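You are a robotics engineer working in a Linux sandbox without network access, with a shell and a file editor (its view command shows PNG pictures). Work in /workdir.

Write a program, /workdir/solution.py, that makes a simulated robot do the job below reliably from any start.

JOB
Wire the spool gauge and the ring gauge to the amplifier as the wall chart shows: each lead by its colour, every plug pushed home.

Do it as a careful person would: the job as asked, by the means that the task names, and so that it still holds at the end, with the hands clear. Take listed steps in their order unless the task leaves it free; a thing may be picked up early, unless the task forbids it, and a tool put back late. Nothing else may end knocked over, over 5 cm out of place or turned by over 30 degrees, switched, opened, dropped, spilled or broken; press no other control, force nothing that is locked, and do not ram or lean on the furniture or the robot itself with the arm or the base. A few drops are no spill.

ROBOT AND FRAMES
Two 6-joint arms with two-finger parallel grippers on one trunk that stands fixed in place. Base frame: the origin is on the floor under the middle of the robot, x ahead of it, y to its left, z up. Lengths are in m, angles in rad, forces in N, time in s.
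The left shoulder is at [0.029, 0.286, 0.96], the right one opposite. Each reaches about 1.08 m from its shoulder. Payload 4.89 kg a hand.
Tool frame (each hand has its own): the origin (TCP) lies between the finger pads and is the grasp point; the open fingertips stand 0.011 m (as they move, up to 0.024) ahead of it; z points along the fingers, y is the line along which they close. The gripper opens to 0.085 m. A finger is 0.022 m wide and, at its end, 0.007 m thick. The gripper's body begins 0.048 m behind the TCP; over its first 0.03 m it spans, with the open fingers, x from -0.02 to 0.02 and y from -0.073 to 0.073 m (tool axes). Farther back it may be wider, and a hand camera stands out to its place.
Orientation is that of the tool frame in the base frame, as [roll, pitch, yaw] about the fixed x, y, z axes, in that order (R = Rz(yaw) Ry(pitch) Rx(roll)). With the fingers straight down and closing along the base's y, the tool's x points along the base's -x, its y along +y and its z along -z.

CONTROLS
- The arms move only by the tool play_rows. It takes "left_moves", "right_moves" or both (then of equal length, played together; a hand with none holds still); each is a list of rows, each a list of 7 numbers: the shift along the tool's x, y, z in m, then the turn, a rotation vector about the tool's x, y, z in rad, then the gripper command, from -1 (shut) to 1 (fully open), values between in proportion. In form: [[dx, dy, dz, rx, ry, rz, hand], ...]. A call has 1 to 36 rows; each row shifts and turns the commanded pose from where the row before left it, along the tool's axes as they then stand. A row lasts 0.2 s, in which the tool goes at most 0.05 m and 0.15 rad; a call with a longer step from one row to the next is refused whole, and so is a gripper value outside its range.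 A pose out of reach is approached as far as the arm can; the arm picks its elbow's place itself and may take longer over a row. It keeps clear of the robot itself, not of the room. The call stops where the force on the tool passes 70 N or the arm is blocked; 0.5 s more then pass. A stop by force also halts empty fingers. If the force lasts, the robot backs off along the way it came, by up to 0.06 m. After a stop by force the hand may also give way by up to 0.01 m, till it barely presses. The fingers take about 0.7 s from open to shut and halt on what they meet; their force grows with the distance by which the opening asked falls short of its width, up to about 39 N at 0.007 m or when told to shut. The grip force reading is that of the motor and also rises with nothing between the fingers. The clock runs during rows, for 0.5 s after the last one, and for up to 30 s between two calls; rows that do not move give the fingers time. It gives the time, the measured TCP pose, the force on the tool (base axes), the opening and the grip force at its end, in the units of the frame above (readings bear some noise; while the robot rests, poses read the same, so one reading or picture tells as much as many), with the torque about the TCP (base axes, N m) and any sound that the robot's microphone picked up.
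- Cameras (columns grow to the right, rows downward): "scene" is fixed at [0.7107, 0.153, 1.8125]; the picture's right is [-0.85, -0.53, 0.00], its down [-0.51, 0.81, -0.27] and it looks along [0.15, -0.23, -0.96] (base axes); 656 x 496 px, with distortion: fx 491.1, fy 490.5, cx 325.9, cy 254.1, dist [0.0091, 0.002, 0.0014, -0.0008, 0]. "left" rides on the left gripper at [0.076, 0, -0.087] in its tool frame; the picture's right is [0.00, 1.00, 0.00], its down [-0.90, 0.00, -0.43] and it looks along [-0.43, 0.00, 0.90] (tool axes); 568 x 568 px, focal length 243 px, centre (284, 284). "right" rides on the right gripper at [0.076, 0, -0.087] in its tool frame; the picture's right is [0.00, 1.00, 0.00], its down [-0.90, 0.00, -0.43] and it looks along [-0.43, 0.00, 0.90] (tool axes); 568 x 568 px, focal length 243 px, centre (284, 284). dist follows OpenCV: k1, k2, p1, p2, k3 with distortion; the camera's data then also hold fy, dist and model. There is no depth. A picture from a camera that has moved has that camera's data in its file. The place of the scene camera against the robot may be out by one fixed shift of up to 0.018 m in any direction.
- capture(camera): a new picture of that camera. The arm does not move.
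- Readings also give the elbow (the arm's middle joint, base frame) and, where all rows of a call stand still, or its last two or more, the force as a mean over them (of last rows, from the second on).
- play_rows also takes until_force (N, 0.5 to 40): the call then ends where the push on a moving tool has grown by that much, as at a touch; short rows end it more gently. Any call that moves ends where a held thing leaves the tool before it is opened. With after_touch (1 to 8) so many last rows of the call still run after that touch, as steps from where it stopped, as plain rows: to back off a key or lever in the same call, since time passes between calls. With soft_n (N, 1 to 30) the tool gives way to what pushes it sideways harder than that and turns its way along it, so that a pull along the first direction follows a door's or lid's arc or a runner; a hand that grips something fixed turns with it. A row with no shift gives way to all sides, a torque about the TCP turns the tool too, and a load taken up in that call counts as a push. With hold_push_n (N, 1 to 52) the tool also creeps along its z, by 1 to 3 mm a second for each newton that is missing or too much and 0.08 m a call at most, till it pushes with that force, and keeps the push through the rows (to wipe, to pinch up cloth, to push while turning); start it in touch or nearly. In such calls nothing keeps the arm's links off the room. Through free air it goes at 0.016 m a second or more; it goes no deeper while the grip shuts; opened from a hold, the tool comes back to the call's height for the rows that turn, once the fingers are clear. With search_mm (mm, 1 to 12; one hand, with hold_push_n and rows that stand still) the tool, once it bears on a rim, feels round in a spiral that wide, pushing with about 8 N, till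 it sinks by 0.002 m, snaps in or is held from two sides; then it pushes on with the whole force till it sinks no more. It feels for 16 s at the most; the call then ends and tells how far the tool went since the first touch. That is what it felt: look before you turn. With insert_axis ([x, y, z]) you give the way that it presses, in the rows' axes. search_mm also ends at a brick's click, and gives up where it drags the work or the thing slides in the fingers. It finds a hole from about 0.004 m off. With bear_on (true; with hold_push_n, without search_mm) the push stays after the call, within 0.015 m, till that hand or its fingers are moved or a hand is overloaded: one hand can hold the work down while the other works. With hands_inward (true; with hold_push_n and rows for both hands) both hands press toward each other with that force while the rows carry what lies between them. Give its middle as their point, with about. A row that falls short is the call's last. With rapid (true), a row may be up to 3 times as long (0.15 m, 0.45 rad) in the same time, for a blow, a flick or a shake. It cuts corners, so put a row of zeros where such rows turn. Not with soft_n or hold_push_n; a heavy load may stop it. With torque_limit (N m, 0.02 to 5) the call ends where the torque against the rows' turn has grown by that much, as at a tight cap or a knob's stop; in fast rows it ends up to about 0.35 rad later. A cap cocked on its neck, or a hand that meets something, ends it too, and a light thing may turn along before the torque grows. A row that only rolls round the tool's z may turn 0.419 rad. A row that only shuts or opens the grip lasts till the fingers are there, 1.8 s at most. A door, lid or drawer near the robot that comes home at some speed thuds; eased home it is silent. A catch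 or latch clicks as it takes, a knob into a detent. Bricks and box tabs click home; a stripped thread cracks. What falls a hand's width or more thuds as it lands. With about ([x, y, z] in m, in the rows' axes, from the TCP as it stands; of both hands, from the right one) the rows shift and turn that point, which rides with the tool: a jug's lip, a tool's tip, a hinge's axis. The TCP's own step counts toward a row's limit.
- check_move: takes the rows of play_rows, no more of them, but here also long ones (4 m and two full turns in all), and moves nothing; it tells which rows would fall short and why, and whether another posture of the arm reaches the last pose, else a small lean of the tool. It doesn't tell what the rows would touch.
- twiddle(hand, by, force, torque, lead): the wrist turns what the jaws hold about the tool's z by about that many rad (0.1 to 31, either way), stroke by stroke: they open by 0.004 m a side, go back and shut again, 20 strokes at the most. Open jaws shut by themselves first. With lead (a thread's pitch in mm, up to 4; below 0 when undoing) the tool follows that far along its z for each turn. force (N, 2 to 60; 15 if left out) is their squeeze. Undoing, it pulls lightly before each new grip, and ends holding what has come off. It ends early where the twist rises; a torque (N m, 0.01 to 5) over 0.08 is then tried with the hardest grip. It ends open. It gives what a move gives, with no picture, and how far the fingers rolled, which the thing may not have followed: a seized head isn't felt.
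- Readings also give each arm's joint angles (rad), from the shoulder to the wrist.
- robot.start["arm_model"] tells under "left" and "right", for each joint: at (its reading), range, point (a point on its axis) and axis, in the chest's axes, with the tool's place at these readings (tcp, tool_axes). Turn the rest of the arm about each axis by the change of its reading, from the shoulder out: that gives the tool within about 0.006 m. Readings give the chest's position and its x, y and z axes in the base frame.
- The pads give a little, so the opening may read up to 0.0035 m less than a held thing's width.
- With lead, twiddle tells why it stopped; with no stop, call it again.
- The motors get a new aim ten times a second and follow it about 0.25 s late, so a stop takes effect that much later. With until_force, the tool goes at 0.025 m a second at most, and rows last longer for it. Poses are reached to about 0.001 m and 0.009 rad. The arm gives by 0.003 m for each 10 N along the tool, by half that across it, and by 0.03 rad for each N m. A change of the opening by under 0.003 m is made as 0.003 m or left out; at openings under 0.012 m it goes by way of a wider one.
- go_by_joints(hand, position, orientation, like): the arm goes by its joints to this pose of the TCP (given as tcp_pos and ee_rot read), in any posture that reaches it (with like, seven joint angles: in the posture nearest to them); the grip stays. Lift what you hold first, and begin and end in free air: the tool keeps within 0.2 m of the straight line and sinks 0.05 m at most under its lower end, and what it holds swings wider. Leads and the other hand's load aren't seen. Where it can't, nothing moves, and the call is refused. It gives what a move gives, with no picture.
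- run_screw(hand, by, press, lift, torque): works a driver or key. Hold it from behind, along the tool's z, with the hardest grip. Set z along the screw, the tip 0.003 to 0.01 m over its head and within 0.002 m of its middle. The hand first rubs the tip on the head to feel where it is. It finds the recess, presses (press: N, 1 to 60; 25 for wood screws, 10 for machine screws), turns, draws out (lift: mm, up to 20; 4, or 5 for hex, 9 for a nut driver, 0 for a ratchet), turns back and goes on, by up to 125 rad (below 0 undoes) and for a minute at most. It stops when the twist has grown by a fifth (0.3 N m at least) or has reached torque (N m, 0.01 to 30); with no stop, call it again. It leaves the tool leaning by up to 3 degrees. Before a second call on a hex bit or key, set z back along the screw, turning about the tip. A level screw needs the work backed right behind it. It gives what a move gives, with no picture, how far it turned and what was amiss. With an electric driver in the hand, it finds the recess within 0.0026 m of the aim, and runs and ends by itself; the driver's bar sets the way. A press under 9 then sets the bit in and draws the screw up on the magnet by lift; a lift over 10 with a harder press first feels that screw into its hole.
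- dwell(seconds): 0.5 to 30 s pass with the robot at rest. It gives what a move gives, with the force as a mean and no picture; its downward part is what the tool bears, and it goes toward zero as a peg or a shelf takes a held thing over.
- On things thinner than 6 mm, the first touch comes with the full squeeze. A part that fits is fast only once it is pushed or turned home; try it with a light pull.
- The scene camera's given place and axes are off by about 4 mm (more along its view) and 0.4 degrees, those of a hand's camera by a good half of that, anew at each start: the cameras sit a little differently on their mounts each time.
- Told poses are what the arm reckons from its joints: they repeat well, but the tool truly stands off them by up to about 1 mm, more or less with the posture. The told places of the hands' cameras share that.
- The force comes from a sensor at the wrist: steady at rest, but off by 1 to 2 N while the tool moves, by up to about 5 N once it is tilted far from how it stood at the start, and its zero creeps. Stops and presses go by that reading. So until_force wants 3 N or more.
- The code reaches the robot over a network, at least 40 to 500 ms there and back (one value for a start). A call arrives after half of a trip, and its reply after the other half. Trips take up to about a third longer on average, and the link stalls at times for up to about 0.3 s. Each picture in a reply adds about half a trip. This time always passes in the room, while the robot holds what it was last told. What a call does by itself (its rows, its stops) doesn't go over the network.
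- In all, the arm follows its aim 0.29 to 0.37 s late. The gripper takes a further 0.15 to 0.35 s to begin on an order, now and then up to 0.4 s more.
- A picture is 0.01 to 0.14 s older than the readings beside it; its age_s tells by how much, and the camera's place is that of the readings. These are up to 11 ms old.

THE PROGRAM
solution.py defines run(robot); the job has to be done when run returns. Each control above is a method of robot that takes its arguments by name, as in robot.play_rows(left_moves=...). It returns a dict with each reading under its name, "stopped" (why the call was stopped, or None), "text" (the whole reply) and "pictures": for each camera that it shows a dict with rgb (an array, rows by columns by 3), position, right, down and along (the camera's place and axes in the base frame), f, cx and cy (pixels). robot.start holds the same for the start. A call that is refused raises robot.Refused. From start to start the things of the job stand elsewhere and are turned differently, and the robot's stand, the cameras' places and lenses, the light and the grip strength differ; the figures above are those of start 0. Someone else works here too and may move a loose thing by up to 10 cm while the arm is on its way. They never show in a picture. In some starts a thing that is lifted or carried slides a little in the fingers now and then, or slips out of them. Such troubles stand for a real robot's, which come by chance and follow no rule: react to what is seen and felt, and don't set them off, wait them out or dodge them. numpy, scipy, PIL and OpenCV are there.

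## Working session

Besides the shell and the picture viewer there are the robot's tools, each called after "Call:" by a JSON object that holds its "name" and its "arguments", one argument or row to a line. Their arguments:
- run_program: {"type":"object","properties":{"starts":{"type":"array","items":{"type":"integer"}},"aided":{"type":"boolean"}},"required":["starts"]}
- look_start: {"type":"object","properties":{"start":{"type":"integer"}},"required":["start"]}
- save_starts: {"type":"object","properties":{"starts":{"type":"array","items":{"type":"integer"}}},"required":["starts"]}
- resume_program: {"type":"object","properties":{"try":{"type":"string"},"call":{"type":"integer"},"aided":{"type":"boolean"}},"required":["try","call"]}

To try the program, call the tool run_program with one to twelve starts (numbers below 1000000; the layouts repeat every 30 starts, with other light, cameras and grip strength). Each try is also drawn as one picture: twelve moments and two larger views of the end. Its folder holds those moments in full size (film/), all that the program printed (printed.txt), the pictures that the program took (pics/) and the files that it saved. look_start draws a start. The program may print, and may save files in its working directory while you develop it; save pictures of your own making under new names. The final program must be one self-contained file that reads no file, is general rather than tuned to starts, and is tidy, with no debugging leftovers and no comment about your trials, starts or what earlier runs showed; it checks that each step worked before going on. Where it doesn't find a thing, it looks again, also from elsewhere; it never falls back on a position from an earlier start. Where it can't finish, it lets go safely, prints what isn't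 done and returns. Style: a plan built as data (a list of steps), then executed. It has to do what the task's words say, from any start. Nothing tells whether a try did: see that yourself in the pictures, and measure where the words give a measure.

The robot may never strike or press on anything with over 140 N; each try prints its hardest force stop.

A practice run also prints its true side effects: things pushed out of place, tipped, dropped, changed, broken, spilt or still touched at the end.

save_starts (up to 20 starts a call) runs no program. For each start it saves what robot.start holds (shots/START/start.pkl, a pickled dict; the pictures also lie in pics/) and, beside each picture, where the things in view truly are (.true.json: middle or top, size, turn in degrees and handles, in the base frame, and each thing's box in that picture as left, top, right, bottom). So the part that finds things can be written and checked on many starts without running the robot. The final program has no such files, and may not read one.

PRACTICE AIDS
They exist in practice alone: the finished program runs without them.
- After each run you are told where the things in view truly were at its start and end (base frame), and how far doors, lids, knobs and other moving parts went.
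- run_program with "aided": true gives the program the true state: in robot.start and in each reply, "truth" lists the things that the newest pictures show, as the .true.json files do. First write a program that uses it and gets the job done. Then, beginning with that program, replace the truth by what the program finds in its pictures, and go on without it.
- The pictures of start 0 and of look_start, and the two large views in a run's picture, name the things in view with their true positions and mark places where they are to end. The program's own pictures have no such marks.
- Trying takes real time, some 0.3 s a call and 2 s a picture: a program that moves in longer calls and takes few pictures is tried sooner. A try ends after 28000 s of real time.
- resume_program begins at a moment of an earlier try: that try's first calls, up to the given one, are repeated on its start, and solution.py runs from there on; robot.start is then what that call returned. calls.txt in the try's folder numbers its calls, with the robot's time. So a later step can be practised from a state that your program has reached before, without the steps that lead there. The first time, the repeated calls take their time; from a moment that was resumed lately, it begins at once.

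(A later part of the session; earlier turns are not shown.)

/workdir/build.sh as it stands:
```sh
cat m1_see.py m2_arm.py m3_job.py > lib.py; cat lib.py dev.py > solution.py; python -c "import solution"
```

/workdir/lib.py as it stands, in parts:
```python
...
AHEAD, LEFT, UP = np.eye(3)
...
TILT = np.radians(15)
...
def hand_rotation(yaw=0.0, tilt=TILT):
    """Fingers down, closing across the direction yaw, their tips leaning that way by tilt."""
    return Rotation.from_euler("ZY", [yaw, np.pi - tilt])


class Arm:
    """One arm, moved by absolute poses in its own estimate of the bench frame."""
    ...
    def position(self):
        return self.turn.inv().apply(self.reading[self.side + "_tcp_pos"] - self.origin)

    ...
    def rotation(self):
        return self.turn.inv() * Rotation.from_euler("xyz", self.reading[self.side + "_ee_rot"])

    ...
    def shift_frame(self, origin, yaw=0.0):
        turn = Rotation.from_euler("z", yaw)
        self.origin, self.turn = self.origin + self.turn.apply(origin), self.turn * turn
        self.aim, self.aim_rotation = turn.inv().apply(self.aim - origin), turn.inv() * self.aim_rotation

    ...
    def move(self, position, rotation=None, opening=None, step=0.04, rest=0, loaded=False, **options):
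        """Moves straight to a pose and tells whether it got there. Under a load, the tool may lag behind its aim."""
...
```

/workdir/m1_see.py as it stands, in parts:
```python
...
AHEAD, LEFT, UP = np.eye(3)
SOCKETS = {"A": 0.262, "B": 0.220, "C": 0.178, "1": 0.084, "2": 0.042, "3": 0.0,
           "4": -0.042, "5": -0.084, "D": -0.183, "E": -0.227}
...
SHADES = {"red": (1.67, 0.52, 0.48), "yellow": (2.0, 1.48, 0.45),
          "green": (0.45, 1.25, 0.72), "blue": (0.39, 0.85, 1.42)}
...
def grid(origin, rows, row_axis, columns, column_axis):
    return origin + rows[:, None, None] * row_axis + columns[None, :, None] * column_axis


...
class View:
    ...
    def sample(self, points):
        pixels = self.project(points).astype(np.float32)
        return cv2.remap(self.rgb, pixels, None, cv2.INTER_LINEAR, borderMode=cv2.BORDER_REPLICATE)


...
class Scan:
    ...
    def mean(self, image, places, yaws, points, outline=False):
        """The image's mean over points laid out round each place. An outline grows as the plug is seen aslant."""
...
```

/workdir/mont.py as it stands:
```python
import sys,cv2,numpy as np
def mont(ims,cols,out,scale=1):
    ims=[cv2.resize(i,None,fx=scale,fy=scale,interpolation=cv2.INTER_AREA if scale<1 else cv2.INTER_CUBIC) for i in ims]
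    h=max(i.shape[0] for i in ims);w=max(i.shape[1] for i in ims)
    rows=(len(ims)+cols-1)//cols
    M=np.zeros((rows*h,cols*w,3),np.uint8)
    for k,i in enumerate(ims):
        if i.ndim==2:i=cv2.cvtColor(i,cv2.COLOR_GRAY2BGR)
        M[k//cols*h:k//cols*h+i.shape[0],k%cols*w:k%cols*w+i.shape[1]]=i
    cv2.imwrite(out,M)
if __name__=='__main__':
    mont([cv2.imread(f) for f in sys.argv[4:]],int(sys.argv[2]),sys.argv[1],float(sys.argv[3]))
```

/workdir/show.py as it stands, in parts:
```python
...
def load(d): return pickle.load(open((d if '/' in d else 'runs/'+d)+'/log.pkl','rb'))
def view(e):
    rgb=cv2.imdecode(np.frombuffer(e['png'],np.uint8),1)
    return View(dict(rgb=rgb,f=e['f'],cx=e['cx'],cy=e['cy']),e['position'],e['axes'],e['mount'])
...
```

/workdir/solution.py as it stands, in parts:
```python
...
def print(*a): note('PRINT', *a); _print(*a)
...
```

View /workdir/tmp/a.png

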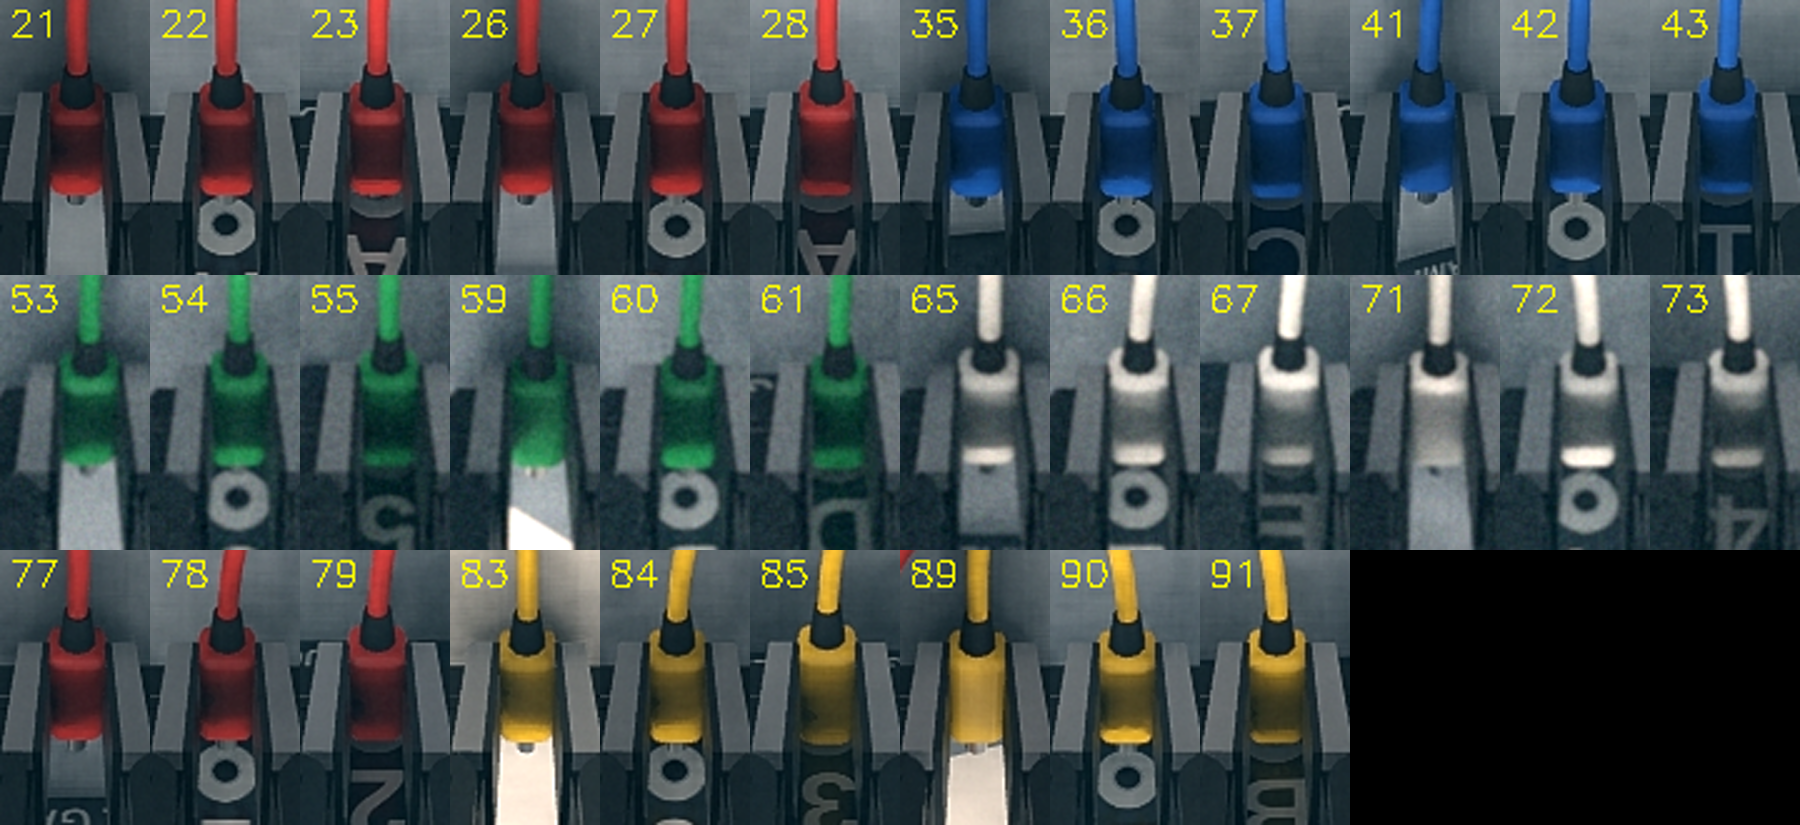

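```bash
cd /workdir; sed -n 340,347p runs/010_start0/trace.txt | cut -c1-120; sed -n 300,305p runs/010_start0/calls.txt | cut -c1-150; python - <<'EOF'
from show import *
L=load('010_start0');e=L[90];print(e['origin'].tolist(),e['mount'].tolist(),e['mat'].tolist())
exp='''
def run(robot):
    arm=Arm(robot,'left');arm.shift_frame(np.array(%r));arm.mount=np.array(%r);arm.grip=-1
    q=arm.position.copy();q[0]+=0.012;q[1]+=0.0003
    def say(t):
        r=arm.reading;pitch=np.degrees((hand_rotation().inv()*arm.rotation).as_rotvec()[1])
        print(t,((arm.position-q)*1000).round(1),'p%%.1f'%%pitch,np.round(r['left_contact_force'],1),np.round(r['left_wrist_torque'],2),'S' if r['stopped'] else '',r['text'].split('heard:')[-1] if 'heard' in r['text'] else '')
    def truth():
        T=robot.capture(camera='left')['truth'];t=min([t for t in T if t['name']=='yellow plug'],key=lambda t:-t['centre'][1]);print('   truth',t['centre'],t['tilt'],t['yaw'],t['foot_top_z'])
    for pitch,drop in ((0,0),(2,0.001),(4,0.002)):
        R=hand_rotation(0,TILT+np.radians(pitch));tip=np.array([0.032,0,-0.0215]);tipt=hand_rotation().inv().apply(tip)
        p=q+tip-R.apply(tipt)
        arm.move(p-0.004*AHEAD,R);arm.move(p-0.004*AHEAD,R);say('start %%s'%%pitch)
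        for d in (0.005,0.01,0.014,0.018,0.021,0.023):
            arm.move(p+d*AHEAD-drop*min(1,d/0.014)*UP,R,step=0.002,loaded=True,rest=1);say(d)
            if d in(0.018,0.023):truth()
        arm.move(p+0.011*AHEAD,R,step=0.003,loaded=True,rest=1);say('unload');truth()
        arm.move(p-0.012*AHEAD,R,step=0.003,loaded=True,rest=1);say('out');truth()
'''%(e['origin'].tolist(),e['mount'].tolist())
open('solution.py','w').write(open('lib.py').read()+exp)
EOF
```

```text
297 l t554 pick [-95.8 277.5  27. ] F[1.3 0.2 0. ] o12.4   
298 look 89 pick
299 l t557 carry [-96.5 277.7  84.2] F[ 1.1  0.1 -0.6] o12.4 until_=6  
300 l t561 carry [-51.9 219.9  84.4] F[0.4 0.2 1. ] o12.4 until_=6  
301 l t563 plug_in [-44.1 219.6  53. ] F[ 0.5 -0.5  1.2] o12.4 until_=6  
302 look 90 plug_in
303 l t564 plug_in [-35.9 220.4  53.2] F[ 0.5 -0.5  1.2] o12.4   
304 l t579 plug_in [-21.4 220.8  56.4] F[-2.2 -0.5  2.3] o12.4 hold_p=32,search=4 stopped in row 2 (left hand): it sank 
300 561.0 s play_rows
301 563.3 s play_rows
302 563.4 s capture
303 564.5 s play_rows
304 578.8 s play_rows
305 578.9 s capture
[0.8508037325028525, -0.045292216918534606, 0.7406532006002743] [-0.000809503117131986, -0.0012622353012714264, -0.0024076785543415834, 0.004028473026344328, -0.0002946812720030259, 0.002230696449503069] [100.93359375, 105.341796875, 107.9794921875]
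```

Call:
{"name": "resume_program", "arguments": {
  "try": "010_start0",
  "call": 301,
  "aided": true
}}

```text
start 0: the program ran to its end; ended at 613 s after 42 calls; force stops 0; side effects: yellow probe lead a is still touched; picture: runs/011_start0/film.png
truly, at the start (base frame, m): yellow lead middle [0.664, 0.261, 0.743]; yellow plug middle [0.775, 0.254, 0.746], turned 74.0 degrees; yellow plug middle [0.762, 0.208, 0.746], turned 74.0 degrees; red lead middle [0.644, 0.103, 0.743]; red plug middle [0.751, 0.135, 0.746], turned 94.0 degrees; red plug middle [0.755, 0.087, 0.746], turned 94.0 degrees; blue lead middle [0.694, 0.015, 0.743]; blue plug middle [0.806, 0.022, 0.746], turned 81.0 degrees; blue plug middle [0.799, -0.025, 0.746], turned 81.0 degrees; white lead middle [0.628, -0.123, 0.743]; white plug middle [0.739, -0.111, 0.746], turned 84.0 degrees; white plug middle [0.734, -0.158, 0.746], turned 84.0 degrees; green lead middle [0.643, -0.283, 0.743]; green plug middle [0.744, -0.235, 0.746], turned 103.0 degrees; green plug middle [0.755, -0.282, 0.746], turned 103.0 degrees; brass end stop middle [0.72, -0.375, 0.758], turned -90.0 degrees
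truly, at the end (base frame, m): yellow lead middle [0.729, 0.061, 0.758]; yellow plug middle [0.814, 0.175, 0.77], turned 90.0 degrees; yellow plug middle [0.836, -0.045, 0.772], turned 89.0 degrees; red lead middle [0.738, 0.105, 0.759]; red plug middle [0.834, 0.217, 0.772], turned 91.0 degrees; red plug middle [0.836, -0.003, 0.772], turned 89.0 degrees; blue lead middle [0.729, 0.085, 0.755]; blue plug middle [0.836, 0.133, 0.772], turned 90.0 degrees; blue plug middle [0.836, 0.039, 0.772], turned 90.0 degrees; white lead middle [0.735, -0.18, 0.761]; white plug middle [0.836, -0.087, 0.773], turned 90.0 degrees; white plug middle [0.836, -0.272, 0.772], turned 90.0 degrees; green lead middle [0.729, -0.18, 0.757]; green plug middle [0.836, -0.129, 0.772], turned 90.0 degrees; green plug middle [0.835, -0.228, 0.773], turned 90.0 degrees; vee block middle [0.68, -0.43, 0.758], turned -90.0 degrees
start 0 [-3.8  0.9 -0.1] p0.1 [ 0.1 -0.6  1.3] [ 0.06  0.07 -0.01]  
0.005 [ 3.1  0.  -0.7] p0.5 [-7.9  0.2  2.1] [-0.03  0.17 -0.04]  
0.01 [5.4 0.3 0.3] p0.8 [-14.7   2.4   3.9] [0.01 0.24 0.04]  
0.014 [7.1 0.3 0.4] p1.2 [-22.7   2.6   4.3] [0.05 0.46 0.06]  
0.018 [11.   0.2  0.2] p1.0 [-24.1   2.6   4.5] [0.04 0.32 0.05]   snap
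   truth [0.837, 0.175, 0.772] 89 90.0 [0.766, 0.779]
0.021 [11.3  0.1  0.1] p1.5 [-31.7   4.8   6.4] [0.09 0.5  0.06]  
0.023 [12.2  0.2  0. ] p1.9 [-34.8   4.3   6.9] [0.07 0.66 0.06]  
   truth [0.837, 0.175, 0.772] 90 90.0 [0.766, 0.778]
unload [11.5  0.4 -0.6] p0.3 [ 2.9  0.8 -1.6] [0.05 0.21 0.  ]  
   truth [0.837, 0.175, 0.772] 92 90.0 [0.765, 0.778]
out [-12.1  -0.3  -0.5] p0.1 [1.1 0.7 1.1] [-0.09  0.17 -0.06]   pop
   truth [0.813, 0.174, 0.772] 92 90.0 [0.765, 0.779]
start 2 [-5.2 -0.1 -1.4] p-1.7 [ 0.7 -0.4  1.3] [0.03 0.15 0.  ]  
0.005 [ 2.9 -0.7 -2.1] p-1.9 [-4.4  0.7  1.7] [ 0.01  0.21 -0.01]  
0.01 [ 5.2  0.3 -2. ] p-1.6 [-12.5   2.8   4.1] [0.04 0.19 0.04]  
0.014 [ 6.4  0.2 -1.7] p-1.2 [-21.4   2.6   6.5] [0.07 0.37 0.06]  
0.018 [10.7  0.3 -1.8] p-1.1 [-21.3   2.6   6.3] [0.09 0.5  0.01]   snap
   truth [0.836, 0.175, 0.771] 93 90.0 [0.763, 0.778]
0.021 [10.9  0.3 -1.7] p-0.6 [-29.7   2.5   8.3] [ 0.11  0.6  -0.02]  
0.023 [11.1  0.3 -1.6] p-0.3 [-34.4   3.8   8.6] [ 0.11  0.73 -0.02]  
   truth [0.836, 0.175, 0.771] 93 90.0 [0.764, 0.778]
unload [10.3  0.4 -2.2] p-1.9 [3.1 1.4 1. ] [ 0.01  0.31 -0.08]  
   truth [0.836, 0.175, 0.771] 94 90.0 [0.763, 0.779]
out [-12.4  -0.2  -1.4] p-2.1 [1.  0.2 1.4] [-0.03  0.16 -0.04]   pop
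   truth [0.814, 0.174, 0.771] 93 90.0 [0.763, 0.779]
start 4 [-5.  -0.2 -2.7] p-4.0 [ 0.  -0.2  1.9] [ 0.01  0.07 -0.03]  
0.005 [ 2.  -0.2 -3.5] p-4.0 [-5.7  0.5  2.5] [ 0.02  0.19 -0.01]  
0.01 [ 4.2  0.1 -3. ] p-3.8 [-14.8   2.9   6.9] [0.   0.28 0.04]  
0.014 [ 5.6  0.1 -2.7] p-3.5 [-23.6   4.1   9.5] [0.01 0.35 0.07]  
0.018 [ 6.6  0.1 -2.4] p-2.9 [-33.6   4.8  10.4] [0.07 0.61 0.09]  
   truth [0.833, 0.175, 0.77] 95 90.0 [0.762, 0.778]
0.021 [ 9.9  0.  -2.7] p-2.8 [-32.6   3.7  10.2] [0.02 0.59 0.04]   snap
0.023 [10.3  0.  -2.6] p-2.6 [-36.8   4.1  10.9] [0.02 0.72 0.06]  
   truth [0.836, 0.175, 0.771] 95 90.0 [0.762, 0.779]
unload [ 9.9  0.2 -3.1] p-3.9 [1.6 0.2 1.9] [-0.07  0.51 -0.06]  
   truth [0.836, 0.175, 0.77] 96 90.0 [0.762, 0.779]
out [-13.3   0.   -2.9] p-4.3 [0.7 0.  1.5] [-0.01  0.16 -0.03]   pop
   truth [0.814, 0.175, 0.77] 93 90.0 [0.763, 0.777]
```

```bash
cd /workdir; python - <<'EOF'
s=open('m1_see.py').read()
s=s.rstrip()+'''


def plug_edge(view, mat_colour, colour, centre, rotation, expected, across):
    """Where the colour ends along a plug's axis, near the expected place, and how sharply."""
    along = expected + np.arange(-0.009, 0.009, 0.0002)
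    rgb = view.sample(grid(centre, along, rotation.apply(AHEAD), np.array(across), rotation.apply(LEFT))) / mat_colour
    rgb = rgb.mean(1)
    if colour == "white":
        profile = rgb.mean(-1) / 1.9
    else:
        pure = np.array(SHADES[colour]) - np.mean(SHADES[colour])
        profile = rgb @ pure / (pure @ pure)
    falls = -ndimage.gaussian_filter1d(profile, 4, order=1, mode="nearest")
    return along[falls.argmax()], falls.max() * 10

'''
open('m1_see.py','w').write(s)
EOF
sh build.sh; cat > t_hand.py <<'EOF'
import sys
from show import *
np.set_printoptions(precision=2,suppress=True,linewidth=200)
I=Rotation.identity()
for d in sys.argv[1:]:
  L=load(d)
  for k,e in enumerate(L):
    if e['tag']=='plug_in' and L[k-1]['tag']=='pick':
        c=e['tcp']+e['rot']@[-0.002,0,0.023]
        t=min(e['truth'],key=lambda t:np.linalg.norm(t['local']-c));col=t['name'].split()[0]
        R=Rotation.from_matrix(e['rot'])*hand_rotation().inv()
        a=plug_edge(view(e),e['mat'],col,c,R,-0.0205,[-.0008,0,.0008]);b=plug_edge(view(e),e['mat'],col,c,R,0.019,[-.004,-.003,.003,.004])
        f=L[k+2];S=np.array([-0.0138,SOCKETS[min(SOCKETS,key=lambda n:abs(SOCKETS[n]-c[1]))],0.032])
        t2=min(f['truth'],key=lambda t:np.linalg.norm(t['local']-S))
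        h=plug_edge(view(f),f['mat'],col,S,I,0.017,[-.004,-.003,.003,.004])
        print(k,col[:3],np.array([a[0]*1e3,a[1],b[0]*1e3,b[1],(b[0]-a[0])*1e3]),'true',(t['local']-c)[[0,2]]*1e3,t['tilt'],'| home',np.array([h[0]*1e3,h[1]]),(t2['local']-S)[[0,2]]*1e3,t2['tilt'])
EOF
python t_hand.py 010_start0 010_start5
```

```text
22 red [-19.1    0.44  22.     0.44  41.1 ] true [1.47 0.08] 90 | home [24.4   0.02] [-55.91 -26.65] 90
27 red [-19.3    0.46  22.     0.44  41.3 ] true [ 0.45 -0.39] 90 | home [14.8   0.49] [-2.91  0.35] 86
36 blu [-18.7    0.34  22.8    0.39  41.5 ] true [1.27 0.38] 90 | home [17.2   0.52] [-0.94  0.35] 87
42 blu [-20.5    0.37  21.     0.37  41.5 ] true [-0.21  0.29] 90 | home [17.4   0.48] [-0.97  0.35] 87
54 gre [-20.3    0.31  21.2    0.31  41.5 ] true [-0.09  0.3 ] 90 | home [17.    0.38] [-0.27  0.66] 87
60 gre [-19.5    0.36  21.4    0.34  40.9 ] true [0.97 0.18] 90 | home [16.   0.4] [-1.34  0.66] 86
66 whi [-20.7    0.43  20.6    0.32  41.3 ] true [-1.05  0.07] 90 | home [17.6   0.23] [-0.37  0.66] 88
72 whi [-19.7    0.39  21.4    0.4   41.1 ] true [0.53 0.1 ] 90 | home [17.2   0.26] [-0.24  0.66] 87
78 red [-20.9    0.43  20.     0.39  40.9 ] true [-0.45 -0.13] 90 | home [17.2  0.4] [-0.99  0.35] 87
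84 yel [-20.5    0.43  20.6    0.4   41.1 ] true [-0.13 -0.72] 90 | home [17.    0.43] [-1.    0.35] 87
90 yel [-19.9    0.49  21.4    0.49  41.3 ] true [-0.49 -0.  ] 90 | home [14.2   0.56] [-3.93  1.35] 84
22 red [-19.5    0.48  21.8    0.38  41.3 ] true [0.94 0.44] 90 | home [17.    0.44] [-0.04  1.07] 86
31 blu [-19.1    0.36  22.4    0.35  41.5 ] true [1.02 0.24] 90 | home [17.2  0.5] [-0.1   1.07] 87
37 blu [-24.1    0.4   15.     0.33  39.1 ] true [ 0.3  -4.57] 90 | home [16.4   0.47] [-0.17  1.07] 87
49 gre [-19.1    0.44  21.2    0.31  40.3 ] true [ 1.5  -0.84] 90 | home [17.    0.47] [0.62 0.58] 88
55 gre [-23.1    0.51  15.8    0.26  38.9 ] true [ 0.81 -4.4 ] 90 | home [16.2   0.49] [-0.4   0.58] 87
61 whi [-19.7    0.53  21.4    0.37  41.1 ] true [0.91 0.3 ] 90 | home [17.2   0.24] [-0.41  0.58] 87
76 red [-18.9    0.47  22.     0.35  40.9 ] true [1.99 0.39] 90 | home [17.8  0.4] [-0.2   1.07] 87
82 yel [-18.7    0.51  22.4    0.38  41.1 ] true [1.35 0.97] 90 | home [17.2  0.4] [-0.23  1.07] 87
88 yel [-18.5    0.51  22.     0.45  40.5 ] true [0.57 0.58] 89 | home [17.6   0.46] [-0.07  1.07] 87
```

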